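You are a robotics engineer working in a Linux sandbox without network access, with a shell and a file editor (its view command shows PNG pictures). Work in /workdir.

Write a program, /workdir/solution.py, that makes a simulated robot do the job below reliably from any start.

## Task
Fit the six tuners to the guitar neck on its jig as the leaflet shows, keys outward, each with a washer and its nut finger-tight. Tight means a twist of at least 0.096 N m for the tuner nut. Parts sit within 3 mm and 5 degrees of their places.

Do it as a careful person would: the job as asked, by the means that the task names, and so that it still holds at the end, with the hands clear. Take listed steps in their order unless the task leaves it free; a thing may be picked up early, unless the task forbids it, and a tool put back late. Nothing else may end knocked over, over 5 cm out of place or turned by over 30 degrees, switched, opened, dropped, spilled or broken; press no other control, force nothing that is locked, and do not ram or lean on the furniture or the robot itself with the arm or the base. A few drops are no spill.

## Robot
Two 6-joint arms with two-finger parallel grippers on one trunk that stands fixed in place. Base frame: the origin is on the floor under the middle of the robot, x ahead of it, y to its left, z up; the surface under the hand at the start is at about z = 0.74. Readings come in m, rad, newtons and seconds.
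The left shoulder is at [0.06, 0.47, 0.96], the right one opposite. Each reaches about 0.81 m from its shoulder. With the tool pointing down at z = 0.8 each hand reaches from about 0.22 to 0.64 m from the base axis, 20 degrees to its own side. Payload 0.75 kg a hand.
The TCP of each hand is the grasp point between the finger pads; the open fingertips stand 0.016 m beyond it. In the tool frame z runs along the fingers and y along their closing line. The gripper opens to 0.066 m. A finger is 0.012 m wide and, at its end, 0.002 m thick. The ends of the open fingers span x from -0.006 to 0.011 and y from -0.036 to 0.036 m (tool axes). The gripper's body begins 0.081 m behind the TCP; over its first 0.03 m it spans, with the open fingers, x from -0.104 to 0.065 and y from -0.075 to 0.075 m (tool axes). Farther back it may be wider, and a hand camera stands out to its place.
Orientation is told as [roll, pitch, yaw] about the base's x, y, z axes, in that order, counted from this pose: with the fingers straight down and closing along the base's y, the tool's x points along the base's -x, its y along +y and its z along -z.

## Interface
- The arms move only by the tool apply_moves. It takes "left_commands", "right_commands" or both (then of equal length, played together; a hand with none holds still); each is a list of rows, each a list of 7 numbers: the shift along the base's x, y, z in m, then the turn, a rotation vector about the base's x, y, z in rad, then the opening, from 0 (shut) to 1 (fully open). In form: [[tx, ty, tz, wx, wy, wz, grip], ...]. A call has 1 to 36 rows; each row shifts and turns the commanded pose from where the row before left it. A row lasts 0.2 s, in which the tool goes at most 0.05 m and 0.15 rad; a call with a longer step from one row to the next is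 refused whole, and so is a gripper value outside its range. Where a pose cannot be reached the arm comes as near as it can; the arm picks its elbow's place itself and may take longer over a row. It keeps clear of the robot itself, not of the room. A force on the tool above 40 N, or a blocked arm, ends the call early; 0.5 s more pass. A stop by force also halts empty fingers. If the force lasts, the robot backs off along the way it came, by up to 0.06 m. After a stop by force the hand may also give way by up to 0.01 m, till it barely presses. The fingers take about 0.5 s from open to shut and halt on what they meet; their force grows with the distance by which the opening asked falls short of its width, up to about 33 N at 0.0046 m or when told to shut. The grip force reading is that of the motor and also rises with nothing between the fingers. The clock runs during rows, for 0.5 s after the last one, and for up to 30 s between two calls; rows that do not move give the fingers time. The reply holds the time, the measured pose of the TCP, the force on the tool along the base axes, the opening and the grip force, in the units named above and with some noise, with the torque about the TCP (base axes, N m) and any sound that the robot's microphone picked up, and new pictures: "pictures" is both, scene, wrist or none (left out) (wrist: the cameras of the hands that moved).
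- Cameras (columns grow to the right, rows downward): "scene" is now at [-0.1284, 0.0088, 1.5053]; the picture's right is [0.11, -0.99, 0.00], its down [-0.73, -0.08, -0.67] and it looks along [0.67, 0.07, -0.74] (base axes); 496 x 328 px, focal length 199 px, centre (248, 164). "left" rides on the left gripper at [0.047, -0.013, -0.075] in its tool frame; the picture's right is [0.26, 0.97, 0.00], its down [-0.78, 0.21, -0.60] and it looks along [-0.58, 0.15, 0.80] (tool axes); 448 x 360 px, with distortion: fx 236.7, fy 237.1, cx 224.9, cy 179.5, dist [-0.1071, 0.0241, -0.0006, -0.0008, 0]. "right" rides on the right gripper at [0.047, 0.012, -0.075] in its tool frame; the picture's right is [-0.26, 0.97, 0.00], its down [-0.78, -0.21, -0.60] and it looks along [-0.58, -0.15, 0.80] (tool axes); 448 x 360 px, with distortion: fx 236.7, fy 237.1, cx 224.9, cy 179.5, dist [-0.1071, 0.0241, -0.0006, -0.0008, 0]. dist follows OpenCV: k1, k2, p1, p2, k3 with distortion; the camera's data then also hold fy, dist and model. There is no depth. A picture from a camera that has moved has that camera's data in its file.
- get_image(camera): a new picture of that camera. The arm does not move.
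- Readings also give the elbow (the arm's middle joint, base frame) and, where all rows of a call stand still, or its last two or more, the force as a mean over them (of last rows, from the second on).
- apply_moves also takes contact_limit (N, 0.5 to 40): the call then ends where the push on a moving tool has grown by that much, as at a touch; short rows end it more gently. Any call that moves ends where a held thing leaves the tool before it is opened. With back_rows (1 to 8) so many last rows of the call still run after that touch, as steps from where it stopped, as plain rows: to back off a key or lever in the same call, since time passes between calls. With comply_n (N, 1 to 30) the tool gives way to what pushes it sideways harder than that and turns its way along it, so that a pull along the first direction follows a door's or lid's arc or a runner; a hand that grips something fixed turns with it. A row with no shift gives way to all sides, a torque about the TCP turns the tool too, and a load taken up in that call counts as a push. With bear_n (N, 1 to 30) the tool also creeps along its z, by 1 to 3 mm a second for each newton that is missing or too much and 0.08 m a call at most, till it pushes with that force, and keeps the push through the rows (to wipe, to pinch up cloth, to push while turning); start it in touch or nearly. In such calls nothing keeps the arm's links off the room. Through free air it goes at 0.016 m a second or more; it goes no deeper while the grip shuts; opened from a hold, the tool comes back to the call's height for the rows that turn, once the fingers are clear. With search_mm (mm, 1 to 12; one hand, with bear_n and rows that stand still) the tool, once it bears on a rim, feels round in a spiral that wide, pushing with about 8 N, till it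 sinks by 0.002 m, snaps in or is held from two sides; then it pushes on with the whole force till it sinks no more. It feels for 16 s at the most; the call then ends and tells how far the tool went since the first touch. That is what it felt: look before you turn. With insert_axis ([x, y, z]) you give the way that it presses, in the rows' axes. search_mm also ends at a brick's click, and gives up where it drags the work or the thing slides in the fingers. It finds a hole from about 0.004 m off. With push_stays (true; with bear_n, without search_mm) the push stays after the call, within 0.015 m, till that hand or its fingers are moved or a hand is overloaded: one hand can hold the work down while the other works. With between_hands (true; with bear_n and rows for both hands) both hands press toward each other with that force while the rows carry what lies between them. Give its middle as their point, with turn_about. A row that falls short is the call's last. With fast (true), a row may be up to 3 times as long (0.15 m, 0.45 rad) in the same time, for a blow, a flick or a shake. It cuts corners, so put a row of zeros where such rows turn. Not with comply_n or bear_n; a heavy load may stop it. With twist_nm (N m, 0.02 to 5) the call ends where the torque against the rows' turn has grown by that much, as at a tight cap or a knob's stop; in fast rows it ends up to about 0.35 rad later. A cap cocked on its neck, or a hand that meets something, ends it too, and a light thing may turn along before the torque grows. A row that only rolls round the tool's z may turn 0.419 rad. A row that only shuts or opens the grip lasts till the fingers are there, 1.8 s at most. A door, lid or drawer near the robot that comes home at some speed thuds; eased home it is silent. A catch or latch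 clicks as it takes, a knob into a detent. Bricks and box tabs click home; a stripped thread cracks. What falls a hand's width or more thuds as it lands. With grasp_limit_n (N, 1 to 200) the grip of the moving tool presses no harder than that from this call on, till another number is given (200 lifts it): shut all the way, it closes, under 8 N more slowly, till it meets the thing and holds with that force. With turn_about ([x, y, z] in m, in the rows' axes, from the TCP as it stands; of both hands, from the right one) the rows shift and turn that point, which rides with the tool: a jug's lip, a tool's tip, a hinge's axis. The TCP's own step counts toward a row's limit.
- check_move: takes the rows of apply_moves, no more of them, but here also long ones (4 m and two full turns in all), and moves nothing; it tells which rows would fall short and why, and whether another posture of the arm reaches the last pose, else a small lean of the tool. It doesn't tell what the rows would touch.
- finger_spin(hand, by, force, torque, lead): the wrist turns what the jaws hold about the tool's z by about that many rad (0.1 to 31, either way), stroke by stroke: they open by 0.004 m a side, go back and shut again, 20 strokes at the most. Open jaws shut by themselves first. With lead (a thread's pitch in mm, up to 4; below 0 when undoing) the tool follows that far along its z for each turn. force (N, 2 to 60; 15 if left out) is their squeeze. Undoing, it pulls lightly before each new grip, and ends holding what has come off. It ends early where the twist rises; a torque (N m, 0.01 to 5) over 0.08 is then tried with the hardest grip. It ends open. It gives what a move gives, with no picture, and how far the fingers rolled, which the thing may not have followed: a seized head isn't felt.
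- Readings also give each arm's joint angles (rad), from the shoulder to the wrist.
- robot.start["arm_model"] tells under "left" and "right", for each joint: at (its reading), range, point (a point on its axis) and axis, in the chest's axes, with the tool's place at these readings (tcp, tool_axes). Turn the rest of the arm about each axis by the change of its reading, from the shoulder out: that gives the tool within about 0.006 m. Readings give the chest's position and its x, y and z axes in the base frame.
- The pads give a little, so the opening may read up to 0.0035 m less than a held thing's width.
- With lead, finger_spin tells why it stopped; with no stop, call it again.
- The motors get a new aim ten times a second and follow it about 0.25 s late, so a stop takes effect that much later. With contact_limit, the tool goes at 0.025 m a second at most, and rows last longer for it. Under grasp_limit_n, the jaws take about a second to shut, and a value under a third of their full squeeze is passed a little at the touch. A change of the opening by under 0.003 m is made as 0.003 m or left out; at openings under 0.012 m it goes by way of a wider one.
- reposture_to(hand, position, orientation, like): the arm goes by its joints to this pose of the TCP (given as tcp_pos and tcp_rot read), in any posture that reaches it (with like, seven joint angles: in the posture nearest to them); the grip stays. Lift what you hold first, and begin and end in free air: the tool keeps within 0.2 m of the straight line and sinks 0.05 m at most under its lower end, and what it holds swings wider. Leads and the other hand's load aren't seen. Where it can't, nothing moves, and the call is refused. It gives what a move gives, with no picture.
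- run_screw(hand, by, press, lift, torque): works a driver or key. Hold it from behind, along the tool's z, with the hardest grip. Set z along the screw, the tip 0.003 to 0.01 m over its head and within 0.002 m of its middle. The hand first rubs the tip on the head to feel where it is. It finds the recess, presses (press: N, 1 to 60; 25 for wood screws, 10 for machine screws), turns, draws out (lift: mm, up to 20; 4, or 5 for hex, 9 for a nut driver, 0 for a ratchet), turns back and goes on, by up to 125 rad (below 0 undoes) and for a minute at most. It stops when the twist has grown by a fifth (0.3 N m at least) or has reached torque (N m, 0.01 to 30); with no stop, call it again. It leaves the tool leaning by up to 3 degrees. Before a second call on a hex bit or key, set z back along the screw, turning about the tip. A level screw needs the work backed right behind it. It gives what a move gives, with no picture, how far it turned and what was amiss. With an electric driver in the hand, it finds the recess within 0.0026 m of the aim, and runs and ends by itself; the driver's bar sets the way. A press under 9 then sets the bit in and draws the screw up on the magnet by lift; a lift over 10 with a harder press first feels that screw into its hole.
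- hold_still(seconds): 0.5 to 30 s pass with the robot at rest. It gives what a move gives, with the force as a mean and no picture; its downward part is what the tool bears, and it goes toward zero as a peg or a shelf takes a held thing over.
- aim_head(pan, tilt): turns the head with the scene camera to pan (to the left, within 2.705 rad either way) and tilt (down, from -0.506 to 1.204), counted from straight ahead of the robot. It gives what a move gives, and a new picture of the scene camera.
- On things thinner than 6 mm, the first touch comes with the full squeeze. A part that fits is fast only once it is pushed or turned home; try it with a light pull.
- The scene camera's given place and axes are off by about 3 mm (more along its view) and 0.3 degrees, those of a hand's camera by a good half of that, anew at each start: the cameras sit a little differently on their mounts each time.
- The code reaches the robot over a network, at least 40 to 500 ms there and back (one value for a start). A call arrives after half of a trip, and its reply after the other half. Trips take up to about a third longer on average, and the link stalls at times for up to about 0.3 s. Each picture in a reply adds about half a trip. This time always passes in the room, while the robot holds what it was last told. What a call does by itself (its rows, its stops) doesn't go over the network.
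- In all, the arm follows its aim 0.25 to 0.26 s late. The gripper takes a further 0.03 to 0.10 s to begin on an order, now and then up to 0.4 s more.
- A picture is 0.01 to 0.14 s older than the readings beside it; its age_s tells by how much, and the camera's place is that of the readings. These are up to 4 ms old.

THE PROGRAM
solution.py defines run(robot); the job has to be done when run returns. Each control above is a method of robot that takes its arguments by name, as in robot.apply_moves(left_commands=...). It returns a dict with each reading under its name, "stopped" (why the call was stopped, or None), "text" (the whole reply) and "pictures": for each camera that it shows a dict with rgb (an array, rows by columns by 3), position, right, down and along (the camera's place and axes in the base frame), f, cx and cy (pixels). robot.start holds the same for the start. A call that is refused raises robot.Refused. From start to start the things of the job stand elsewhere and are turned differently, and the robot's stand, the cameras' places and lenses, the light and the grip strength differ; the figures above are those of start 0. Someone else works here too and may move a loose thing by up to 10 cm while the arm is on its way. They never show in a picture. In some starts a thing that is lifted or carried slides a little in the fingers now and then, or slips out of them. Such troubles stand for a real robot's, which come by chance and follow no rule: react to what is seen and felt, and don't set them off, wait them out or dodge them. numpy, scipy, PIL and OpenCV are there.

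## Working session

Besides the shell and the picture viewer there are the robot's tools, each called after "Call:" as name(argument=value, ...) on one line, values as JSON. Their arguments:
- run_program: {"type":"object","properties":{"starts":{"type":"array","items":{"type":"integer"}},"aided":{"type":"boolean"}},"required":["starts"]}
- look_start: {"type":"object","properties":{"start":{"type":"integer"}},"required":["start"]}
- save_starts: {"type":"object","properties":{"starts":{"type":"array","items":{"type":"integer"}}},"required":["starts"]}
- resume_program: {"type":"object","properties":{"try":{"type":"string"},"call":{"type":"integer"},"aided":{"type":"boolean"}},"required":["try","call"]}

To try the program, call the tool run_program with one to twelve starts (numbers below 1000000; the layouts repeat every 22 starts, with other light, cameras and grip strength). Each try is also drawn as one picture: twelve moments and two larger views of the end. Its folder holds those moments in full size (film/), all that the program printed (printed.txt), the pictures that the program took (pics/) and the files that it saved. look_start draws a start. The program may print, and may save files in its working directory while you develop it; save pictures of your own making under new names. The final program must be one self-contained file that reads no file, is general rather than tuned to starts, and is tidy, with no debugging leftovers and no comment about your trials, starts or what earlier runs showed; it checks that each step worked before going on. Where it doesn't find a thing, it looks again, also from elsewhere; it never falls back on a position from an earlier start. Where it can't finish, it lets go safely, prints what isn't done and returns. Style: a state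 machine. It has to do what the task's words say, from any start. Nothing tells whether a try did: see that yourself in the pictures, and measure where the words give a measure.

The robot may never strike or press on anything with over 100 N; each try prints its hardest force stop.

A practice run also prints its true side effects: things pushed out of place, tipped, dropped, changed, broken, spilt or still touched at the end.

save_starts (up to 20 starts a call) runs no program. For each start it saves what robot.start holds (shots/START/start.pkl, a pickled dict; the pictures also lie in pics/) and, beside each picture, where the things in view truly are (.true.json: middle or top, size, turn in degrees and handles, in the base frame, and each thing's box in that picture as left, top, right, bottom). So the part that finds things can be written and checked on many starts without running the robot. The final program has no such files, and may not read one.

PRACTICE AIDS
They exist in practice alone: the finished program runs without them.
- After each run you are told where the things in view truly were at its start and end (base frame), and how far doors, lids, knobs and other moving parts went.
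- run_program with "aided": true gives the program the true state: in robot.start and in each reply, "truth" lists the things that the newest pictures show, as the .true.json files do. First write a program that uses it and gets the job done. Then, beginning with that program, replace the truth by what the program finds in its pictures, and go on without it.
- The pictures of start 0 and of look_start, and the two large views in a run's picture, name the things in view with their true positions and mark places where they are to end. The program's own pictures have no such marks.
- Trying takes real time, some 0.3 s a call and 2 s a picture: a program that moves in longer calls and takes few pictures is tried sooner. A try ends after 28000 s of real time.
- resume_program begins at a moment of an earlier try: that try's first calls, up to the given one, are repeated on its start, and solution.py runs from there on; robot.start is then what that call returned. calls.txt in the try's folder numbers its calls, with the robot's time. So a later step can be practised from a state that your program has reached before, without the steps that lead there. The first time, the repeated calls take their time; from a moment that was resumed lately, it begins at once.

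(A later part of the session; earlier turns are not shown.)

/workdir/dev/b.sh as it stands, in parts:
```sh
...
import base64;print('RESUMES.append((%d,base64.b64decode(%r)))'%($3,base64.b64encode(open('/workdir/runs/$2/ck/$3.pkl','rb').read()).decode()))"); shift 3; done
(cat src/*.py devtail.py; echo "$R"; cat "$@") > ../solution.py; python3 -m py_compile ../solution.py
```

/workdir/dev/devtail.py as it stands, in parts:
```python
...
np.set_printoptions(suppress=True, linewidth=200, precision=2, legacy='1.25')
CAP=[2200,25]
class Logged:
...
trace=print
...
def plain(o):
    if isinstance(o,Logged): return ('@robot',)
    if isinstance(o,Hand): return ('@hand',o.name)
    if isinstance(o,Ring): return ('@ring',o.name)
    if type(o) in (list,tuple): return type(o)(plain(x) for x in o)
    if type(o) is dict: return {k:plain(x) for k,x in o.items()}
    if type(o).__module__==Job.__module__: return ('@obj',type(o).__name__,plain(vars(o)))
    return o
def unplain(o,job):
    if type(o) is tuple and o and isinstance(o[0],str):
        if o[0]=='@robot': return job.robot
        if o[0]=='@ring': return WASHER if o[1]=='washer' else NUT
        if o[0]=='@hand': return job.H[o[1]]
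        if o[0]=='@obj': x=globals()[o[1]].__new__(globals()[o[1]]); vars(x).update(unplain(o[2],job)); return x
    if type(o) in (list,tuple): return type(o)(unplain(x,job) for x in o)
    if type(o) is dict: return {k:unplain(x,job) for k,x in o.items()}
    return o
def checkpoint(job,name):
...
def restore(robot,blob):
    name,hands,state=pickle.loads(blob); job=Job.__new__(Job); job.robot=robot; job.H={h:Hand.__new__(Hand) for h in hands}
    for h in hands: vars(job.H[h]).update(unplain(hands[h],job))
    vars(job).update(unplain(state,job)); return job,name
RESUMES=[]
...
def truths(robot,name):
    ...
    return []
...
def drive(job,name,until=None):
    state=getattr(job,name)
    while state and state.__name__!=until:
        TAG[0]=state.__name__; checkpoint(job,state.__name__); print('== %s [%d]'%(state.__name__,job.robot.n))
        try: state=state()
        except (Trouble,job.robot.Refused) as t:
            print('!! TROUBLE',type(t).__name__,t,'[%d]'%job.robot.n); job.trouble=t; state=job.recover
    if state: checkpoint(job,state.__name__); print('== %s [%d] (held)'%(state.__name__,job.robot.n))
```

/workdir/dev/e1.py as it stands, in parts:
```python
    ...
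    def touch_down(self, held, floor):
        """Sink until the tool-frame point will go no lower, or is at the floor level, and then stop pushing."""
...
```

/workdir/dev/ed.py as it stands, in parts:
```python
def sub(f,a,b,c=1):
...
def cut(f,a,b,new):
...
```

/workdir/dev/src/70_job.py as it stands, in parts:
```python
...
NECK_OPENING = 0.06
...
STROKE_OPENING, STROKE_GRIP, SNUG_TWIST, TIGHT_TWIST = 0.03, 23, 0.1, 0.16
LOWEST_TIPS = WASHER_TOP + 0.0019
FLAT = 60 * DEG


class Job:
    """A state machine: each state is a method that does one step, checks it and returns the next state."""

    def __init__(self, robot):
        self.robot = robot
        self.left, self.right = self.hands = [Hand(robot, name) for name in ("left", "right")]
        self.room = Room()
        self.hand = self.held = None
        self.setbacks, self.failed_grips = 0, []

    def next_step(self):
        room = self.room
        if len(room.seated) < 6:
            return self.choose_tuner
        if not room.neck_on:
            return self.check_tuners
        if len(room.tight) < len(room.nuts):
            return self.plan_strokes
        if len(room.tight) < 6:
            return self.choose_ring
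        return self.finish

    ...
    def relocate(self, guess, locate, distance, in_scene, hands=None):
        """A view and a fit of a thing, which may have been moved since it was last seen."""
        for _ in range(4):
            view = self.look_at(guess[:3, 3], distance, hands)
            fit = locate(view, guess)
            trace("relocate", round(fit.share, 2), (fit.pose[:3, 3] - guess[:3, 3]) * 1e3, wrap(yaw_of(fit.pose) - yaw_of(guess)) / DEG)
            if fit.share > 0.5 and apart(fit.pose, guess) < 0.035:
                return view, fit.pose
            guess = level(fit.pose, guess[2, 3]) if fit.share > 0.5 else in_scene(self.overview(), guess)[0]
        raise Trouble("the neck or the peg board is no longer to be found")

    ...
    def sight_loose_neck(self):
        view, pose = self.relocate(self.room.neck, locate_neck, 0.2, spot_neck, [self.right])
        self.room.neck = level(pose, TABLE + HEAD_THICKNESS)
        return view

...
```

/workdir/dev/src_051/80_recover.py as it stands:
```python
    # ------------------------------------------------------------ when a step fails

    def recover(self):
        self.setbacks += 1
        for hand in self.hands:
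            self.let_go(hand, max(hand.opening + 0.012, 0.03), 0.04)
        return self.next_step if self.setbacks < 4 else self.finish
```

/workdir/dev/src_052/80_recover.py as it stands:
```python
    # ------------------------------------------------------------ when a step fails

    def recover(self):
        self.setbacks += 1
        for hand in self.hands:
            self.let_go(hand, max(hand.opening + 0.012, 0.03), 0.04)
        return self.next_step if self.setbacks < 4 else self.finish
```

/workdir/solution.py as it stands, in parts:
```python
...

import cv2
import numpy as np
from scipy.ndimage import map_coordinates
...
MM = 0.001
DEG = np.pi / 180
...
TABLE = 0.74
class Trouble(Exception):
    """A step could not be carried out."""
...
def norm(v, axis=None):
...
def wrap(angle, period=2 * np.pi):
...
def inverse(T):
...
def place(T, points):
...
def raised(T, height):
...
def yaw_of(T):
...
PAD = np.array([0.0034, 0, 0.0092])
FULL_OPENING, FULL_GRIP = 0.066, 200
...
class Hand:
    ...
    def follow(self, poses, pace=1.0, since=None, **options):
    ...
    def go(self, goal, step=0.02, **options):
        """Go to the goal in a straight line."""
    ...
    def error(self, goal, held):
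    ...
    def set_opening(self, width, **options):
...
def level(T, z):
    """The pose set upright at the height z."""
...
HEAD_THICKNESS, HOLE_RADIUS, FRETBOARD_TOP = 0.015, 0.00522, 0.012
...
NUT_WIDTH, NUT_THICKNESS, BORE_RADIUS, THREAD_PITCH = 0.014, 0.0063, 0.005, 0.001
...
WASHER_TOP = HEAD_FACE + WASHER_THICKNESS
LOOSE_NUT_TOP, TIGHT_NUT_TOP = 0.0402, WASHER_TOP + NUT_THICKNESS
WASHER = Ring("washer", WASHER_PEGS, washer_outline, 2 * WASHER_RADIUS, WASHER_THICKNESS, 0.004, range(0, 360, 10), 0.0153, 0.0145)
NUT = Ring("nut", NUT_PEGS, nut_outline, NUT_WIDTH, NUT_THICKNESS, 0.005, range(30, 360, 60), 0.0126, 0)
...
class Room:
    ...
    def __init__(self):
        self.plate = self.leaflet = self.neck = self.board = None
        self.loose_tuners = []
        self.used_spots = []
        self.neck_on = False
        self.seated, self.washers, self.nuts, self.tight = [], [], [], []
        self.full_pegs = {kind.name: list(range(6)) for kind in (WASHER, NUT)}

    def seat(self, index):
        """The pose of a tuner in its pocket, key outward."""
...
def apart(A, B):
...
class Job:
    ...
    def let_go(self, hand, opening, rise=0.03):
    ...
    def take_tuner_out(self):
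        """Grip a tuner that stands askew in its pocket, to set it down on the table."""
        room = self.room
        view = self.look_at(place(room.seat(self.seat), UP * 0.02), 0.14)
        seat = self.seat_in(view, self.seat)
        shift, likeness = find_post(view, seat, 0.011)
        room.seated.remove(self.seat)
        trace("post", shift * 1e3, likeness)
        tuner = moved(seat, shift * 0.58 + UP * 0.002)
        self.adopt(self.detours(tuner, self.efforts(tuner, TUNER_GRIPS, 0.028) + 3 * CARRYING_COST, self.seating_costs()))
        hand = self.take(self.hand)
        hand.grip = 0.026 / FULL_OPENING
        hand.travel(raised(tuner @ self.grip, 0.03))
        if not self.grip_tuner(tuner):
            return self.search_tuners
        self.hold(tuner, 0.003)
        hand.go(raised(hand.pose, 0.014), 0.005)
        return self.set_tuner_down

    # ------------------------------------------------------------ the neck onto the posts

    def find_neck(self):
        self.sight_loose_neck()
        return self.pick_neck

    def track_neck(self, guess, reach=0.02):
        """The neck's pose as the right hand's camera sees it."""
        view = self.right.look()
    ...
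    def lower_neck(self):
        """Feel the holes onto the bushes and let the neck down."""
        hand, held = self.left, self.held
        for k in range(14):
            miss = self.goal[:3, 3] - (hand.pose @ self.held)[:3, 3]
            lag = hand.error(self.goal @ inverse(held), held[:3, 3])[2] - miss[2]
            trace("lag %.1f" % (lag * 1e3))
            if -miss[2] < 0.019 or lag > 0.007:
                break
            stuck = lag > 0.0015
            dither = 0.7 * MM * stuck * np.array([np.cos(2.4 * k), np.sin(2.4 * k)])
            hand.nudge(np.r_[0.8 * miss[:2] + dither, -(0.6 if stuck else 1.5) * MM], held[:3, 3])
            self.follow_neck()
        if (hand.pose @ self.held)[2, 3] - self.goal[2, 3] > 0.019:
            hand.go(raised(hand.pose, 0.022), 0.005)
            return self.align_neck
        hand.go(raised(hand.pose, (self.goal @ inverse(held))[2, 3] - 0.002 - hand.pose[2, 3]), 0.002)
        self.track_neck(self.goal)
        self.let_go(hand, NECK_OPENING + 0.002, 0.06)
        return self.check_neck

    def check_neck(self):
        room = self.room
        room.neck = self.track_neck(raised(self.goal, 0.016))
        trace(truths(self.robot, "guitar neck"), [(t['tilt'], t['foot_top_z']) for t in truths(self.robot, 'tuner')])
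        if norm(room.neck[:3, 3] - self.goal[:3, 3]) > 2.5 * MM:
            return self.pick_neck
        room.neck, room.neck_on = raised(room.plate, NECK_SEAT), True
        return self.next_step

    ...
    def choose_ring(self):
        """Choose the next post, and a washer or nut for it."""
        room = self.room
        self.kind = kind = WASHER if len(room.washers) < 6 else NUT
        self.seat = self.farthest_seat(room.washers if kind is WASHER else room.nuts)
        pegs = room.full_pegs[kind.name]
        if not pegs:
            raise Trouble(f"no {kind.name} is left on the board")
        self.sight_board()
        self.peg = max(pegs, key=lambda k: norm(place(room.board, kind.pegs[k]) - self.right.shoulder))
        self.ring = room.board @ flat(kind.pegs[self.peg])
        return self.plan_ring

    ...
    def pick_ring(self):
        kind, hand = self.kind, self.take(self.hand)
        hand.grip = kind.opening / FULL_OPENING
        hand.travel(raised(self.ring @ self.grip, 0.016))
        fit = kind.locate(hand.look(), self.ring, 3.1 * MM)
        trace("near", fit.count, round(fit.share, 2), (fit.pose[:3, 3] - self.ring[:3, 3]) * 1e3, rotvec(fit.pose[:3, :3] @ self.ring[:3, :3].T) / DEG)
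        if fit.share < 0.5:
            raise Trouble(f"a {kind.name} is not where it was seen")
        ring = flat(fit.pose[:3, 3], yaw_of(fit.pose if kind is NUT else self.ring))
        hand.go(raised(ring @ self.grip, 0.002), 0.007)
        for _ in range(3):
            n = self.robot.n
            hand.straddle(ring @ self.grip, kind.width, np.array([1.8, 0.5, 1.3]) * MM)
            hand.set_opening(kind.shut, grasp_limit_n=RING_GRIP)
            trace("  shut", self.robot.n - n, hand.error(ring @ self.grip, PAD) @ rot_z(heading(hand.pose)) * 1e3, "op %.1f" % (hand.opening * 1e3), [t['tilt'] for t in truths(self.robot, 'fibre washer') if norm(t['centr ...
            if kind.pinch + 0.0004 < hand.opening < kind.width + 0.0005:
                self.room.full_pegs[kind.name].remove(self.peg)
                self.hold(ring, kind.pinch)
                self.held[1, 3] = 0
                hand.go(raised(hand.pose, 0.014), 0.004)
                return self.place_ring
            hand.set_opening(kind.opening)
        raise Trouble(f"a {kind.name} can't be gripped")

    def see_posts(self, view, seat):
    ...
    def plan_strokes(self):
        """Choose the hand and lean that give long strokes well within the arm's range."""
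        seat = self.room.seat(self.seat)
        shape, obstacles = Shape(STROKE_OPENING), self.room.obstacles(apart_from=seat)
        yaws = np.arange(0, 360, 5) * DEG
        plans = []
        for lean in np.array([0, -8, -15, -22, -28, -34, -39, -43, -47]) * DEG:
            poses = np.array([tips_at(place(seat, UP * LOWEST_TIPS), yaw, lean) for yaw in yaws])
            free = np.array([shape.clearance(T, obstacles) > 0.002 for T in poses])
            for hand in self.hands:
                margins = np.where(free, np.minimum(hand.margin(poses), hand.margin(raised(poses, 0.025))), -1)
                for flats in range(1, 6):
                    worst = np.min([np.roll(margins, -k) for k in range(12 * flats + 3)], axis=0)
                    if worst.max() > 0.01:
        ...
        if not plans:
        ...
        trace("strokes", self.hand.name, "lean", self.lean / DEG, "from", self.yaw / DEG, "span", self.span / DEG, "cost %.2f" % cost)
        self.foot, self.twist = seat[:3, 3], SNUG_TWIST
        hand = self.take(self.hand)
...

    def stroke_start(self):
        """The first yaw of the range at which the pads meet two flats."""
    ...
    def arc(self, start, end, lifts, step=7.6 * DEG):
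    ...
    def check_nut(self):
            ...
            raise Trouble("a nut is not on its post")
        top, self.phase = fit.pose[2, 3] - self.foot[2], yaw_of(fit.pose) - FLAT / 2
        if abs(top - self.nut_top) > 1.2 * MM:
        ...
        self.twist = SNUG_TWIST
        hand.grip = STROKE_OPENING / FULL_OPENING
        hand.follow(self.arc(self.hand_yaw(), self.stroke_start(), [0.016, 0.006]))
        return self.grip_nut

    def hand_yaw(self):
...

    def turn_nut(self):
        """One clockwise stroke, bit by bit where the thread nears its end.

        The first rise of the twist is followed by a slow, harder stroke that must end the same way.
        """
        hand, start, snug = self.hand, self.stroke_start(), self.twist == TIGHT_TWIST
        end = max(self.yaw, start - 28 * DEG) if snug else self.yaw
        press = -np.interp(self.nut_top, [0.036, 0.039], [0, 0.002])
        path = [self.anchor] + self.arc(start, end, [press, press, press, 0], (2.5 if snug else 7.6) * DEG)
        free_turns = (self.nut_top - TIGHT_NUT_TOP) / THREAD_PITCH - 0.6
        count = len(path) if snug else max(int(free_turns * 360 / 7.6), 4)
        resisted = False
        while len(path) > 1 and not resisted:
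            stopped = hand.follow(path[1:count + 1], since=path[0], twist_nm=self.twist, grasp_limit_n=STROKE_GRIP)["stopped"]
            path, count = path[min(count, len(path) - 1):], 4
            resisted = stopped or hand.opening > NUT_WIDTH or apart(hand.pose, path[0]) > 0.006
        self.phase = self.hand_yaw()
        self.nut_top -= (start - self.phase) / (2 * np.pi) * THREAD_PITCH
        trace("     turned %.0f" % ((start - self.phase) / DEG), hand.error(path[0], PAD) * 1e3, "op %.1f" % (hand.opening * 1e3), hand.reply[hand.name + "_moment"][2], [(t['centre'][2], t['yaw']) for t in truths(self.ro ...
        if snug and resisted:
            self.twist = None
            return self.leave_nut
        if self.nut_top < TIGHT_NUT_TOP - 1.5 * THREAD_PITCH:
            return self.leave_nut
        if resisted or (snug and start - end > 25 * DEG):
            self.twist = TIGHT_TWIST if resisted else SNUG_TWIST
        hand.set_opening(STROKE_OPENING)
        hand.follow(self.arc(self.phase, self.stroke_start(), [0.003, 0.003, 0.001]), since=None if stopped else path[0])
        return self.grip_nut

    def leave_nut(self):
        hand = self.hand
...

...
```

```bash
cd /workdir/dev && cat > e2.py <<'EOF'
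from ed import *
# neck
sub('70', "        self.room.neck = level(pose, TABLE + HEAD_THICKNESS)\n", "        self.room.neck = level(pose, TABLE + HEAD_THICKNESS) if pose[2, 3] < TABLE + HEAD_THICKNESS + 0.007 else pose\n        if pose[2, 3] < TABLE + HEAD_THICKNESS + 0.007:\n            self.room.neck_place = self.room.neck\n")
cut('70', "        self.room.neck = level(pose, TABLE + HEAD_THICKNESS) if", "        return view\n\n    # ------------------------------------------------------------ getting", """        if pose[2, 3] < TABLE + HEAD_THICKNESS + 0.007:
            pose = self.room.neck_place = level(pose, TABLE + HEAD_THICKNESS)
        self.room.neck = pose
""")
sub('60', "self.plate = self.leaflet = self.neck = self.board = None", "self.plate = self.leaflet = self.neck = self.neck_place = self.board = None")
sub('72', """            hand.go(raised(hand.pose, 0.022), 0.005)
            return self.align_neck
""", """            hand.go(raised(hand.pose, 0.022), 0.005)
            return self.align_neck if self.visits["align_neck"] % 3 else self.set_neck_down
""")
sub('72', """    def check_neck(self):
""", """    def set_neck_down(self):
        \"\"\"Put a neck that won't go on back on the table, so that the tuners can be looked over.\"\"\"
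        room, hand = self.room, self.left
        hand.go(raised(hand.pose, 0.02), 0.005)
        hand.go(level(room.neck_place, self.goal[2, 3] + 0.05) @ inverse(self.held), 0.015)
        hand.go(raised(room.neck_place, 0.014) @ inverse(self.held), 0.008)
        hand.touch_down(np.zeros(3), (room.neck_place @ self.grip)[2, 3] - 0.002)
        room.neck = room.neck_place
        self.let_go(hand, NECK_OPENING + 0.002, 0.06)
        return self.check_tuners

    def check_neck(self):
""")
# rings
sub('74', """        if fit.share < 0.5:
            raise Trouble(f"a {kind.name} is not where it was seen")
""", """        if fit.share < (0.35 if apart(fit.pose, self.ring) < 2.5 * MM else 0.5):
            return self.give_up_ring
""")
sub('74', """        raise Trouble(f"a {kind.name} can't be gripped")
""", """        hand.go(raised(hand.pose, 0.014), 0.005)
        return self.give_up_ring

    def give_up_ring(self):
        \"\"\"Leave this ring for later; after three misses its peg counts as empty.\"\"\"
        misses = self.room.full_pegs[self.kind.name]
        misses[self.peg] += 1
        if misses[self.peg] == 3:
            del misses[self.peg]
        return self.choose_ring
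""")
sub('74', "self.room.full_pegs[kind.name].remove(self.peg)", "del self.room.full_pegs[kind.name][self.peg]")
sub('74', "self.peg = max(pegs, key=lambda k: norm(place(room.board, kind.pegs[k]) - self.right.shoulder))", "self.peg = min(pegs, key=lambda k: pegs[k] - norm(place(room.board, kind.pegs[k]) - self.right.shoulder))")
sub('60', "{kind.name: list(range(6)) for kind in (WASHER, NUT)}", "{kind.name: dict.fromkeys(range(6), 0) for kind in (WASHER, NUT)}")
# nuts
sub('76', "self.foot, self.twist = seat[:3, 3], SNUG_TWIST", "self.foot, self.resisted = seat[:3, 3], 0")
cut('76', "        top, self.phase = fit.pose[2, 3]", "        hand.grip = STROKE_OPENING / FULL_OPENING\n        hand.follow(self.arc(self.hand_yaw()", """        top, phase = fit.pose[2, 3] - self.foot[2], yaw_of(fit.pose) - FLAT / 2
        if abs(top - self.nut_top) > 1.2 * MM:
            self.nut_top = top
        if top > TIGHT_NUT_TOP + 1.2 * MM:
            self.resisted = 0
        if self.resisted > 1 and abs(wrap(phase - self.seen_phase, FLAT)) < 12 * DEG:
            room.tight.append(self.seat)
            return self.next_step
        self.phase = self.seen_phase = phase
""")
cut('76', "    def turn_nut(self):", "    def leave_nut(self):", '''    def turn_nut(self):
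        """One clockwise stroke, bit by bit where the thread nears its end.

        Once the nut has resisted, a short, slow and harder stroke follows, which it must resist as well.
        """
        hand, start, trial = self.hand, self.stroke_start(), self.resisted > 0
        end = max(self.yaw, start - 28 * DEG) if trial else self.yaw
        press = -np.interp(self.nut_top, [0.036, 0.039], [0, 0.002])
        path = [self.anchor] + self.arc(start, end, [press, press, press, 0], (2.5 if trial else 7.6) * DEG)
        free_turns = (self.nut_top - TIGHT_NUT_TOP) / THREAD_PITCH - 0.6
        count = 6 if trial else max(int(free_turns * 360 / 7.6), 4)
        resisted = False
        while len(path) > 1 and not resisted:
            try:
                stopped = hand.follow(path[1:count + 1], since=path[0], twist_nm=TIGHT_TWIST if trial else SNUG_TWIST,
                                      grasp_limit_n=STROKE_GRIP)["stopped"]
            except Lost:
                stopped = True
            path, count = path[min(count, len(path) - 1):], 6 if trial else 4
            resisted = stopped or hand.opening > PRISED_OPENING or apart(hand.pose, path[0]) > 0.006
        self.phase = self.hand_yaw()
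        self.nut_top -= (start - self.phase) / (2 * np.pi) * THREAD_PITCH
        trace("     turned %.0f" % ((start - self.phase) / DEG), hand.error(path[0], PAD) * 1e3, "op %.1f" % (hand.opening * 1e3), hand.reply[hand.name + "_moment"][2], [(t['centre'][2], t['yaw']) for t in truths(self.robot, 'tuner nut') if norm(t['centre'][:2] - self.foot[:2]) < 0.02], "RESISTED" if resisted else "", "trial" if trial else "")
        self.resisted = self.resisted + 1 if resisted else 0
        if resisted or self.nut_top < TIGHT_NUT_TOP - 1.5 * THREAD_PITCH:
            return self.leave_nut
        hand.set_opening(STROKE_OPENING)
        hand.follow(self.arc(self.phase, self.stroke_start(), [0.003, 0.003, 0.001]), since=path[0])
        return self.grip_nut

''')
sub('70', "LOWEST_TIPS = WASHER_TOP + 0.0019", "PRISED_OPENING, LOWEST_TIPS = NUT_WIDTH - 0.00035, WASHER_TOP + 0.0019")
sub('70', "        self.setbacks, self.failed_grips = 0, []\n", "        self.failed_grips = []\n        self.visits = Counter()\n")
sub('00', "import cv2\n", "from collections import Counter\n\nimport cv2\n")
sub('70', "FLAT = 60 * DEG\n", '''FLAT = 60 * DEG

MOST_VISITS = {"find_things": 3, "search_tuners": 14, "pick_tuner": 50, "take_tuner_out": 14, "pick_neck": 8, "choose_ring": 36,
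               "check_nut": 70, "grip_nut": 400, "recover": 12}
''')
sub('70', "    def next_step(self):\n", '''    def step(self, state):
        """Carry out one state and give the next."""
        name = state.__name__
        self.visits[name] += 1
        if self.visits[name] > MOST_VISITS.get(name, np.inf):
            self.trouble = f"{self.trouble or 'it did not work'}, and {name} was tried too often"
            return self.give_up
        try:
            return state()
        except (Trouble, self.robot.Refused) as trouble:
            trace("!! TROUBLE", type(trouble).__name__, trouble, self.robot.n)
            self.trouble = trouble
            return None if state in (self.give_up, self.finish) else self.recover

    def next_step(self):
''')
sub('70', "self.hand = self.held = None", "self.hand = self.held = self.trouble = None")
open('src/80_recover.py','w').write('''    # ------------------------------------------------------------ when a step fails

    def recover(self):
        for hand in self.hands:
            self.let_go(hand, max(hand.opening + 0.012, 0.03), 0.04)
        return self.next_step

    def give_up(self):
        print("Not finished:", self.trouble)
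        return self.finish

''')
s=open('devtail.py').read()
i=s.index("        try: state=state()"); j=s.index("    if state: checkpoint(job,state.__name__); print('== %s [%d] (held)'")
s=s[:i]+"        state=job.step(state)\n"+s[j:]
s=s.replace("    if isinstance(o,Logged): return ('@robot',)\n","    if isinstance(o,Logged): return ('@robot',)\n    if isinstance(o,Counter): return ('@counter',dict(o))\n")
s=s.replace("        if o[0]=='@robot': return job.robot\n","        if o[0]=='@robot': return job.robot\n        if o[0]=='@counter': return Counter(o[1])\n")
s=s.replace("vars(job).update(unplain(state,job)); return job,name","job.trouble=None; vars(job).update(unplain(state,job)); return job,name")
s=s.replace("CAP=[2200,25]","CAP=[2600,25]")
open('devtail.py','w').write(s)
EOF
python3 e2.py && ./b.sh main.py && python3 -m pyflakes ../solution.py 2>/dev/null | head; sed -n '/def sight_loose_neck/,/return view/p' src/70_job.py; cat f.sh rep.py | head -40
```

```text
    def sight_loose_neck(self):
        view, pose = self.relocate(self.room.neck, locate_neck, 0.2, spot_neck, [self.right])
        if pose[2, 3] < TABLE + HEAD_THICKNESS + 0.007:
            pose = self.room.neck_place = level(pose, TABLE + HEAD_THICKNESS)
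        self.room.neck = pose
        return view
#!/bin/bash
sed -E 's/([0-9]\.[0-9]{2})[0-9]+/\1/g; s/  +/ /g; s/\[ /[/g; s/ \]/]/g' /workdir/runs/$1/out.txt
import sys,glob,re,os
# summary of runs: rep.py first [last]
a=int(sys.argv[1]); b=int(sys.argv[2]) if len(sys.argv)>2 else 999
for d in sorted(glob.glob('/workdir/runs/*')):
    n=int(os.path.basename(d).split('_')[0])
    if not a<=n<=b or not os.path.exists(d+'/out.txt'): continue
    L=open(d+'/out.txt').read().split('\n'); st=[l.split()[1] for l in L if l.startswith('== ')]
    c=lambda s: st.count(s)
    print('####',os.path.basename(d),'last:',[l for l in L if l.startswith('== ')][-1][3:],'| pickT',c('pick_tuner'),'seat',c('seat_tuner'),'down',c('set_tuner_down'),'neck',c('pick_neck'),c('align_neck'),'ring',c('pick_ring'),'chkW',c('check_washer'),'plans',c('plan_strokes'),'chkN',c('check_nut'),'strokes',c('turn_nut'))
    cur=''; out=[]
    for i,l in enumerate(L):
        if l.startswith('== '): cur=l[3:]
        if l.startswith('!!') or 'Error' in l or ('stopped' in l and 'torque grew' not in l and "['" not in l) or any(w in l for w in ('thud','crack','heard','bad grip','not at its')): out.append(('   '+cur+' | '+re.sub(' +',' ',l))[:150])
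    print('\n'.join(out[:int(os.environ.get('N',6))])+(' ...+%d'%(len(out)-int(os.environ.get('N',6))) if len(out)>int(os.environ.get('N',6)) else '')) if out else 0
```

Call:
run_program(starts=[0,2,3,4,8,11,13,14,16,17,18,19], aided=true)

```text
start 0: the program ran to its end; ended at 869 s after 654 calls; force stops 0; side effects: none; picture: runs/053_start0/film.png
truly, at the start (base frame, m): guitar neck middle [0.379, 0.163, 0.754], turned -88.0 degrees; tuner middle [0.489, -0.468, 0.762], turned -85.0 degrees; tuner middle [0.569, -0.462, 0.762], turned 33.0 degrees; fibre washer middle [0.616, -0.27, 0.761], turned -91.0 degrees; tuner middle [0.502, -0.208, 0.762], turned -17.0 degrees; fibre washer middle [0.65, -0.271, 0.761], turned -91.0 degrees; tuner middle [0.483, -0.285, 0.762], turned 69.0 degrees; fibre washer middle [0.581, -0.303, 0.761], turned -91.0 degrees; tuner middle [0.4, -0.276, 0.762], turned 143.0 degrees; fibre washer middle [0.615, -0.304, 0.761], turned -91.0 degrees; tuner middle [0.72, -0.256, 0.762], turned 58.0 degrees; fibre washer middle [0.649, -0.305, 0.761], turned -91.0 degrees; tuner nut middle [0.58, -0.337, 0.763], turned -91.0 degrees; tuner nut middle [0.614, -0.338, 0.763], turned -91.0 degrees; tuner nut middle [0.648, -0.339, 0.763], turned -91.0 degrees; tuner nut middle [0.579, -0.371, 0.763], turned -91.0 degrees
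truly, at the end (base frame, m): guitar neck middle [0.544, 0.147, 0.778], turned -90.0 degrees; tuner nut middle [0.613, -0.371, 0.763], turned -91.0 degrees; tuner nut middle [0.647, -0.372, 0.763], turned -91.0 degrees; peg board middle [0.614, -0.32, 0.752], turned -91.0 degrees

start 2: the program ran to its end; ended at 647 s after 456 calls; force stops 0; side effects: none; picture: runs/053_start2/film.png
truly, at the start (base frame, m): guitar neck middle [0.283, 0.322, 0.754], turned -92.0 degrees; tuner middle [0.403, -0.177, 0.762], turned 25.0 degrees; fibre washer middle [0.486, -0.033, 0.761], turned -91.0 degrees; tuner middle [0.564, -0.24, 0.762], turned -36.0 degrees; tuner middle [0.282, -0.197, 0.762], turned -92.0 degrees; tuner middle [0.386, -0.044, 0.762], turned -172.0 degrees; fibre washer middle [0.485, -0.067, 0.761], turned -91.0 degrees; tuner middle [0.301, -0.072, 0.762], turned -109.0 degrees; tuner middle [0.681, -0.141, 0.762], turned 30.0 degrees; tuner nut middle [0.485, -0.101, 0.763], turned -91.0 degrees; tuner nut middle [0.519, -0.135, 0.763], turned -91.0 degrees; tuner leaflet middle [0.648, 0.236, 0.873], turned -79.0 degrees
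truly, at the end (base frame, m): guitar neck middle [0.445, 0.347, 0.778], turned -90.0 degrees; fibre washer middle [0.486, -0.033, 0.761], turned -91.0 degrees; fibre washer middle [0.52, -0.033, 0.761], turned -91.0 degrees; fibre washer middle [0.554, -0.033, 0.761], turned -91.0 degrees; fibre washer middle [0.485, -0.067, 0.761], turned -91.0 degrees; fibre washer middle [0.519, -0.067, 0.761], turned -91.0 degrees; tuner nut middle [0.485, -0.101, 0.763], turned -91.0 degrees; tuner nut middle [0.519, -0.101, 0.763], turned -91.0 degrees; tuner nut middle [0.519, -0.135, 0.763], turned -91.0 degrees

start 3: the program ran to its end; ended at 1633 s after 995 calls; force stops 0; side effects: none; picture: runs/053_start3/film.png
truly, at the start (base frame, m): guitar neck middle [0.329, 0.247, 0.754], turned -87.0 degrees; tuner middle [0.5, -0.215, 0.762], turned -131.0 degrees; fibre washer middle [0.624, -0.213, 0.761], turned -119.0 degrees; tuner middle [0.37, -0.218, 0.762], turned -21.0 degrees; fibre washer middle [0.653, -0.229, 0.761], turned -119.0 degrees; tuner middle [0.341, -0.141, 0.762], turned 159.0 degrees; fibre washer middle [0.683, -0.246, 0.761], turned -119.0 degrees; tuner middle [0.393, -0.29, 0.762], turned -32.0 degrees; fibre washer middle [0.607, -0.243, 0.761], turned -119.0 degrees; tuner middle [0.483, -0.365, 0.762], turned -168.0 degrees; fibre washer middle [0.637, -0.259, 0.761], turned -119.0 degrees; tuner middle [0.422, -0.395, 0.762], turned -156.0 degrees; tuner nut middle [0.591, -0.272, 0.763], turned -119.0 degrees; tuner nut middle [0.62, -0.289, 0.763], turned -119.0 degrees; tuner nut middle [0.65, -0.305, 0.763], turned -119.0 degrees; tuner nut middle [0.574, -0.302, 0.763], turned -119.0 degrees
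truly, at the end (base frame, m): guitar neck middle [0.493, 0.197, 0.778], turned -90.0 degrees; tuner middle [0.453, -0.072, 0.774], turned -90.0 degrees; fibre washer middle [0.518, -0.072, 0.779], turned -101.0 degrees; tuner middle [0.453, 0.004, 0.774], turned -90.0 degrees; fibre washer middle [0.517, -0.034, 0.779], turned -104.0 degrees; tuner middle [0.532, 0.004, 0.774], turned 90.0 degrees; tuner middle [0.453, -0.034, 0.774], turned -90.0 degrees; fibre washer middle [0.467, -0.033, 0.783], turned -108.0 degrees; tuner middle [0.532, -0.072, 0.774], turned 90.0 degrees; fibre washer middle [0.635, -0.264, 0.76], turned -141.0 degrees; tuner middle [0.532, -0.034, 0.774], turned 90.0 degrees; tuner nut middle [0.588, -0.274, 0.763], turned -118.0 degrees; tuner nut middle [0.618, -0.29, 0.763], turned -118.0 degrees; tuner nut middle [0.572, -0.305, 0.763], turned -118.0 degrees; tuner nut middle [0.602, -0.32, 0.763], turned -118.0 degrees

start 4: the program ran to its end; ended at 831 s after 593 calls; force stops 0; side effects: none; picture: runs/053_start4/film.png
truly, at the start (base frame, m): guitar neck middle [0.251, 0.173, 0.754], turned -85.0 degrees; tuner middle [0.455, -0.382, 0.762], turned 163.0 degrees; tuner middle [0.3, -0.424, 0.762], turned -160.0 degrees; fibre washer middle [0.583, -0.212, 0.761], turned -88.0 degrees; tuner middle [0.401, -0.322, 0.762], turned -20.0 degrees; fibre washer middle [0.617, -0.211, 0.761], turned -88.0 degrees; tuner middle [0.587, -0.394, 0.762], turned 135.0 degrees; fibre washer middle [0.55, -0.247, 0.761], turned -88.0 degrees; tuner middle [0.431, -0.228, 0.762], turned -70.0 degrees; fibre washer middle [0.584, -0.246, 0.761], turned -88.0 degrees; tuner middle [0.263, -0.235, 0.762],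 turned 71.0 degrees; fibre washer middle [0.617, -0.245, 0.761], turned -88.0 degrees; tuner nut middle [0.55, -0.281, 0.763], turned -88.0 degrees; tuner nut middle [0.584, -0.28, 0.763], turned -88.0 degrees; tuner nut middle [0.618, -0.279, 0.763], turned -88.0 degrees; tuner nut middle [0.551, -0.315, 0.763], turned -88.0 degrees
truly, at the end (base frame, m): guitar neck middle [0.444, 0.147, 0.778], turned -90.0 degrees; tuner middle [0.404, -0.122, 0.774], turned -90.0 degrees; tuner middle [0.404, -0.046, 0.774], turned -90.0 degrees; tuner middle [0.404, -0.084, 0.774], turned -90.0 degrees; tuner nut middle [0.548, -0.283, 0.763], turned -87.0 degrees; tail block middle [0.408, 0.845, 0.76], turned 0.0 degrees; peg board middle [0.581, -0.264, 0.752], turned -87.0 degrees

start 8: the program ran to its end; ended at 3160 s after 1565 calls; force stops 0; side effects: none; picture: runs/053_start8/film.png
truly, at the start (base frame, m): guitar neck middle [0.299, 0.324, 0.754], turned -96.0 degrees; tuner middle [0.348, -0.123, 0.762], turned 106.0 degrees; fibre washer middle [0.465, -0.078, 0.761], turned -103.0 degrees; tuner middle [0.584, -0.285, 0.762], turned 88.0 degrees; fibre washer middle [0.498, -0.086, 0.761], turned -103.0 degrees; tuner middle [0.695, -0.068, 0.762], turned 129.0 degrees; fibre washer middle [0.531, -0.093, 0.761], turned -103.0 degrees; tuner middle [0.695, -0.192, 0.762], turned -46.0 degrees; fibre washer middle [0.457, -0.111, 0.761], turned -103.0 degrees; tuner middle [0.498, -0.271, 0.762], turned 42.0 degrees; fibre washer middle [0.49, -0.119, 0.761], turned -103.0 degrees; tuner middle [0.572, -0.009, 0.762], turned 30.0 degrees; fibre washer middle [0.523, -0.127, 0.761], turned -103.0 degrees; tuner nut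 middle [0.449, -0.144, 0.763], turned -103.0 degrees; tuner nut middle [0.482, -0.152, 0.763], turned -103.0 degrees; tuner nut middle [0.515, -0.16, 0.763], turned -103.0 degrees
truly, at the end (base frame, m): guitar neck middle [0.443, 0.297, 0.778], turned -90.0 degrees; fibre washer middle [0.418, 0.066, 0.779], turned 175.0 degrees; tuner middle [0.482, 0.066, 0.774], turned 89.0 degrees; fibre washer middle [0.418, 0.104, 0.779], turned 14.0 degrees; tuner middle [0.403, 0.028, 0.774], turned -91.0 degrees; tuner middle [0.482, 0.028, 0.774], turned 90.0 degrees; fibre washer middle [0.418, 0.028, 0.779], turned -93.0 degrees; tuner middle [0.404, 0.104, 0.774], turned -90.0 degrees; fibre washer middle [0.468, 0.028, 0.779], turned -129.0 degrees; tuner middle [0.403, 0.066, 0.774], turned -90.0 degrees; tuner nut middle [0.418, 0.066, 0.783], turned -35.0 degrees; tuner nut middle [0.418, 0.104, 0.783], turned -33.0 degrees; tuner nut middle [0.418, 0.028, 0.783], turned 135.0 degrees; tuner nut middle [0.468, 0.028, 0.783], turned -61.0 degrees

start 11: the program ran to its end; ended at 2641 s after 1380 calls; force stops 0; side effects: none; picture: runs/053_start11/film.png
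truly, at the start (base frame, m): guitar neck middle [0.245, 0.094, 0.754], turned -98.0 degrees; tuner middle [0.335, -0.425, 0.762], turned 178.0 degrees; fibre washer middle [0.429, -0.201, 0.761], turned -90.0 degrees; tuner middle [0.551, -0.128, 0.762], turned -134.0 degrees; fibre washer middle [0.463, -0.201, 0.761], turned -90.0 degrees; tuner middle [0.363, -0.215, 0.762], turned 15.0 degrees; fibre washer middle [0.497, -0.201, 0.761], turned -90.0 degrees; tuner middle [0.673, -0.192, 0.762], turned -118.0 degrees; fibre washer middle [0.429, -0.235, 0.761], turned -90.0 degrees; tuner middle [0.565, -0.288, 0.762], turned 39.0 degrees; fibre washer middle [0.463, -0.235, 0.761], turned -90.0 degrees; tuner middle [0.322, -0.356, 0.762], turned -79.0 degrees; fibre washer middle [0.497, -0.235, 0.761], turned -90.0 degrees; tuner nut middle [0.429, -0.269, 0.763], turned -90.0 degrees; tuner nut middle [0.463, -0.269, 0.763], turned -90.0 degrees; tuner nut middle [0.497, -0.269, 0.763], turned -90.0 degrees
truly, at the end (base frame, m): guitar neck middle [0.393, 0.197, 0.778], turned -90.0 degrees; tuner middle [0.432, 0.004, 0.774], turned 89.0 degrees; fibre washer middle [0.368, -0.034, 0.779], turned 55.0 degrees; tuner middle [0.353, -0.034, 0.774], turned -91.0 degrees; fibre washer middle [0.418, -0.034, 0.779], turned 66.0 degrees; tuner middle [0.353, 0.004, 0.774], turned -91.0 degrees; fibre washer middle [0.418, 0.004, 0.779], turned 64.0 degrees; tuner middle [0.353, -0.072, 0.774], turned -91.0 degrees; fibre washer middle [0.368, -0.073, 0.779], turned 2.0 degrees; tuner middle [0.432, -0.034, 0.774], turned 90.0 degrees; fibre washer middle [0.368, 0.004, 0.779], turned 60.0 degrees; tuner nut middle [0.418, 0.004, 0.783], turned 130.0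 degrees; peg board middle [0.46, -0.254, 0.752], turned -91.0 degrees; tail block middle [0.358, 0.895, 0.76], turned 0.0 degrees

start 13: the program ran to its end; ended at 1465 s after 909 calls; force stops 0; side effects: none; picture: runs/053_start13/film.png
truly, at the start (base frame, m): guitar neck middle [0.374, 0.273, 0.754], turned -89.0 degrees; tuner middle [0.448, -0.324, 0.762], turned 145.0 degrees; fibre washer middle [0.543, -0.132, 0.761], turned -106.0 degrees; tuner middle [0.356, -0.085, 0.762], turned 128.0 degrees; fibre washer middle [0.576, -0.141, 0.761], turned -106.0 degrees; tuner middle [0.381, -0.15, 0.762], turned 68.0 degrees; fibre washer middle [0.609, -0.151, 0.761], turned -106.0 degrees; tuner middle [0.45, 0.142, 0.762], turned 178.0 degrees; fibre washer middle [0.534, -0.165, 0.761], turned -106.0 degrees; tuner middle [0.627, 0.165, 0.762], turned -152.0 degrees; fibre washer middle [0.566, -0.174, 0.761], turned -106.0 degrees; tuner middle [0.653, -0.324, 0.762], turned -23.0 degrees; fibre washer middle [0.599, -0.184, 0.761], turned -106.0 degrees; tuner nut middle [0.524, -0.197, 0.763], turned -106.0 degrees; tuner nut middle [0.557, -0.207, 0.763], turned -106.0 degrees; tuner nut middle [0.59, -0.216, 0.763], turned -106.0 degrees
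truly, at the end (base frame, m): guitar neck middle [0.543, 0.246, 0.778], turned -90.0 degrees; tuner middle [0.582, 0.015, 0.774], turned 90.0 degrees; tuner middle [0.504, 0.054, 0.774], turned -90.0 degrees; tuner middle [0.504, 0.016, 0.774], turned -90.0 degrees; tuner middle [0.582, 0.054, 0.774], turned 90.0 degrees; tuner middle [0.504, -0.022, 0.774], turned -90.0 degrees; tuner middle [0.582, -0.022, 0.774], turned 90.0 degrees; tuner nut middle [0.588, -0.216, 0.763], turned -106.0 degrees; tuner nut middle [0.579, -0.249, 0.763], turned -105.0 degrees

start 14: the program ran to its end; ended at 1661 s after 884 calls; force stops 0; side effects: none; picture: runs/053_start14/film.png
truly, at the start (base frame, m): guitar neck middle [0.283, 0.403, 0.754], turned -94.0 degrees; tuner middle [0.618, -0.116, 0.762], turned 76.0 degrees; fibre washer middle [0.45, -0.096, 0.761], turned -93.0 degrees; tuner middle [0.61, -0.273, 0.762], turned 65.0 degrees; fibre washer middle [0.484, -0.098, 0.761], turned -93.0 degrees; tuner middle [0.506, -0.303, 0.762], turned 26.0 degrees; fibre washer middle [0.518, -0.1, 0.761], turned -93.0 degrees; tuner middle [0.285, -0.091, 0.762], turned -30.0 degrees; fibre washer middle [0.449, -0.13, 0.761], turned -93.0 degrees; tuner middle [0.266, -0.17, 0.762], turned -45.0 degrees; fibre washer middle [0.482, -0.132, 0.761], turned -93.0 degrees; tuner middle [0.298, 0.04, 0.762], turned 128.0 degrees; fibre washer middle [0.516, -0.134, 0.761], turned -93.0 degrees; tuner nut middle [0.447, -0.164, 0.763], turned -93.0 degrees; tuner nut middle [0.481, -0.166, 0.763], turned -93.0 degrees; tuner nut middle [0.515, -0.168, 0.763], turned -93.0 degrees
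truly, at the end (base frame, m): guitar neck middle [0.283, 0.403, 0.754], turned -94.0 degrees; tuner middle [0.482, 0.066, 0.774], turned 90.0 degrees; fibre washer middle [0.45, -0.096, 0.761], turned -93.0 degrees; tuner middle [0.483, 0.027, 0.774], turned 90.0 degrees; tuner middle [0.404, 0.066, 0.774], turned -91.0 degrees; tuner middle [0.482, 0.104, 0.774], turned 90.0 degrees; tuner middle [0.404, 0.104, 0.774], turned -90.0 degrees; tuner middle [0.321, 0.015, 0.751], turned 28.0 degrees; fibre washer middle [0.516, -0.134, 0.761], turned -93.0 degrees; tuner nut middle [0.481, -0.166, 0.763], turned -93.0 degrees; tuner nut middle [0.515, -0.168, 0.763], turned -93.0 degrees; tuner nut middle [0.513, -0.202, 0.763], turned -93.0 degrees; tuner leaflet middle [0.64, 0.265, 0.873], turned -83.0 degrees

start 16: the program ran to its end; ended at 1018 s after 717 calls; force stops 0; side effects: none; picture: runs/053_start16/film.png
truly, at the start (base frame, m): guitar neck middle [0.346, 0.233, 0.754], turned -94.0 degrees; tuner middle [0.617, 0.016, 0.762], turned 4.0 degrees; fibre washer middle [0.587, -0.229, 0.761], turned -102.0 degrees; tuner middle [0.443, -0.303, 0.762], turned -16.0 degrees; fibre washer middle [0.62, -0.236, 0.761], turned -102.0 degrees; tuner middle [0.392, -0.331, 0.762], turned 8.0 degrees; fibre washer middle [0.653, -0.243, 0.761], turned -102.0 degrees; tuner middle [0.364, -0.169, 0.762], turned -151.0 degrees; fibre washer middle [0.58, -0.262, 0.761], turned -102.0 degrees; tuner middle [0.424, -0.244, 0.762], turned -73.0 degrees; fibre washer middle [0.613, -0.269, 0.761], turned -102.0 degrees; tuner middle [0.609, -0.101, 0.762], turned -40.0 degrees; fibre washer middle [0.646, -0.276, 0.761], turned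 -102.0 degrees; tuner nut middle [0.573, -0.295, 0.763], turned -102.0 degrees; tuner nut middle [0.606, -0.302, 0.763], turned -102.0 degrees; tuner nut middle [0.64, -0.309, 0.763], turned -102.0 degrees
truly, at the end (base frame, m): guitar neck middle [0.492, 0.196, 0.778], turned -90.0 degrees; tuner middle [0.454, -0.072, 0.774], turned -90.0 degrees; tuner middle [0.532, 0.004, 0.774], turned 90.0 degrees; fibre washer middle [0.625, -0.179, 0.741], turned 83.0 degrees; tuner middle [0.533, -0.072, 0.774], turned 90.0 degrees; tuner middle [0.532, -0.034, 0.774], turned 90.0 degrees; tuner middle [0.453, 0.004, 0.774], turned -89.0 degrees; tuner middle [0.454, -0.034, 0.774], turned -90.0 degrees; peg board middle [0.609, -0.283, 0.752], turned -102.0 degrees

start 17: the program ran to its end; ended at 862 s after 585 calls; force stops 0; side effects: none; picture: runs/053_start17/film.png
truly, at the start (base frame, m): guitar neck middle [0.255, 0.304, 0.754], turned -92.0 degrees; tuner middle [0.229, -0.091, 0.762], turned -24.0 degrees; fibre washer middle [0.492, -0.133, 0.761], turned -107.0 degrees; tuner middle [0.319, -0.246, 0.762], turned -74.0 degrees; fibre washer middle [0.524, -0.143, 0.761], turned -107.0 degrees; tuner middle [0.282, -0.391, 0.762], turned -139.0 degrees; fibre washer middle [0.557, -0.153, 0.761], turned -107.0 degrees; tuner middle [0.325, -0.31, 0.762], turned 79.0 degrees; fibre washer middle [0.482, -0.165, 0.761], turned -107.0 degrees; tuner middle [0.55, -0.017, 0.762], turned -45.0 degrees; fibre washer middle [0.514, -0.175, 0.761], turned -107.0 degrees; tuner middle [0.311, -0.136, 0.762], turned 121.0 degrees; fibre washer middle [0.547, -0.185, 0.761], turned -107.0 degrees; tuner nut middle [0.472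, -0.198, 0.763], turned -107.0 degrees; tuner nut middle [0.504, -0.208, 0.763], turned -107.0 degrees; tuner nut middle [0.537, -0.218, 0.763], turned -107.0 degrees
truly, at the end (base frame, m): guitar neck middle [0.393, 0.246, 0.778], turned -90.0 degrees; tuner middle [0.354, 0.054, 0.774], turned -90.0 degrees; tuner middle [0.432, -0.022, 0.774], turned 90.0 degrees; peg board middle [0.506, -0.192, 0.752], turned -106.0 degrees

start 18: the program ran to its end; ended at 1295 s after 765 calls; force stops 0; side effects: none; picture: runs/053_start18/film.png
truly, at the start (base frame, m): guitar neck middle [0.266, 0.121, 0.754], turned -93.0 degrees; tuner middle [0.667, -0.165, 0.762], turned -77.0 degrees; fibre washer middle [0.43, -0.188, 0.761], turned -90.0 degrees; fibre washer middle [0.464, -0.188, 0.761], turned -90.0 degrees; tuner middle [0.212, -0.3, 0.762], turned -76.0 degrees; fibre washer middle [0.498, -0.189, 0.761], turned -90.0 degrees; tuner middle [0.277, -0.389, 0.762], turned -75.0 degrees; fibre washer middle [0.43, -0.222, 0.761], turned -90.0 degrees; tuner middle [0.292, -0.321, 0.762], turned -63.0 degrees; fibre washer middle [0.464, -0.222, 0.761], turned -90.0 degrees; tuner middle [0.32, -0.245, 0.762], turned -123.0 degrees; fibre washer middle [0.498, -0.223, 0.761], turned -90.0 degrees; tuner nut middle [0.43, -0.256, 0.763], turned -90.0 degrees; tuner nut middle [0.464, -0.256, 0.763], turned -90.0 degrees; tuner nut middle [0.498, -0.257, 0.763], turned -90.0 degrees; tuner nut middle [0.429, -0.29, 0.763], turned -90.0 degrees
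truly, at the end (base frame, m): guitar neck middle [0.394, 0.197, 0.778], turned -90.0 degrees; tuner middle [0.354, -0.072, 0.774], turned -89.0 degrees; tuner middle [0.354, -0.034, 0.774], turned -89.0 degrees; tuner middle [0.354, 0.004, 0.774], turned -90.0 degrees; tuner nut middle [0.426, -0.26, 0.763], turned -89.0 degrees; peg board middle [0.459, -0.243, 0.752], turned -89.0 degrees; tail block middle [0.358, 0.895, 0.76], turned 0.0 degrees; neck block middle [0.458, 0.89, 0.76], turned 0.0 degrees

start 19: the program ran to its end; ended at 894 s after 604 calls; force stops 0; side effects: none; picture: runs/053_start19/film.png
truly, at the start (base frame, m): guitar neck middle [0.294, 0.297, 0.754], turned -89.0 degrees; tuner middle [0.331, -0.305, 0.762], turned -91.0 degrees; fibre washer middle [0.476, -0.144, 0.761], turned -98.0 degrees; tuner middle [0.34, -0.099, 0.762], turned -164.0 degrees; fibre washer middle [0.51, -0.149, 0.761], turned -98.0 degrees; tuner middle [0.248, -0.061, 0.762], turned -32.0 degrees; fibre washer middle [0.544, -0.153, 0.761], turned -98.0 degrees; tuner middle [0.403, -0.162, 0.762], turned -178.0 degrees; fibre washer middle [0.472, -0.178, 0.761], turned -98.0 degrees; tuner middle [0.676, -0.074, 0.762], turned -87.0 degrees; fibre washer middle [0.506, -0.182, 0.761], turned -98.0 degrees; tuner middle [0.3, -0.214, 0.762], turned -119.0 degrees; fibre washer middle [0.539, -0.187, 0.761], turned -98.0 degrees; tuner nut middle [0.468, -0.212, 0.763], turned -98.0 degrees; tuner nut middle [0.501, -0.216, 0.763], turned -98.0 degrees; tuner nut middle [0.535, -0.22, 0.763], turned -98.0 degrees
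truly, at the end (base frame, m): guitar neck middle [0.444, 0.247, 0.778], turned -90.0 degrees; fibre washer middle [0.468, -0.022, 0.779], turned -85.0 degrees; tuner middle [0.482, -0.022, 0.774], turned 90.0 degrees; fibre washer middle [0.419, 0.054, 0.779], turned 16.0 degrees; tuner middle [0.482, 0.054, 0.774], turned 90.0 degrees; fibre washer middle [0.468, 0.054, 0.779], turned 9.0 degrees; tuner middle [0.404, 0.054, 0.774], turned -90.0 degrees; peg board middle [0.501, -0.2, 0.752], turned -98.0 degrees
```

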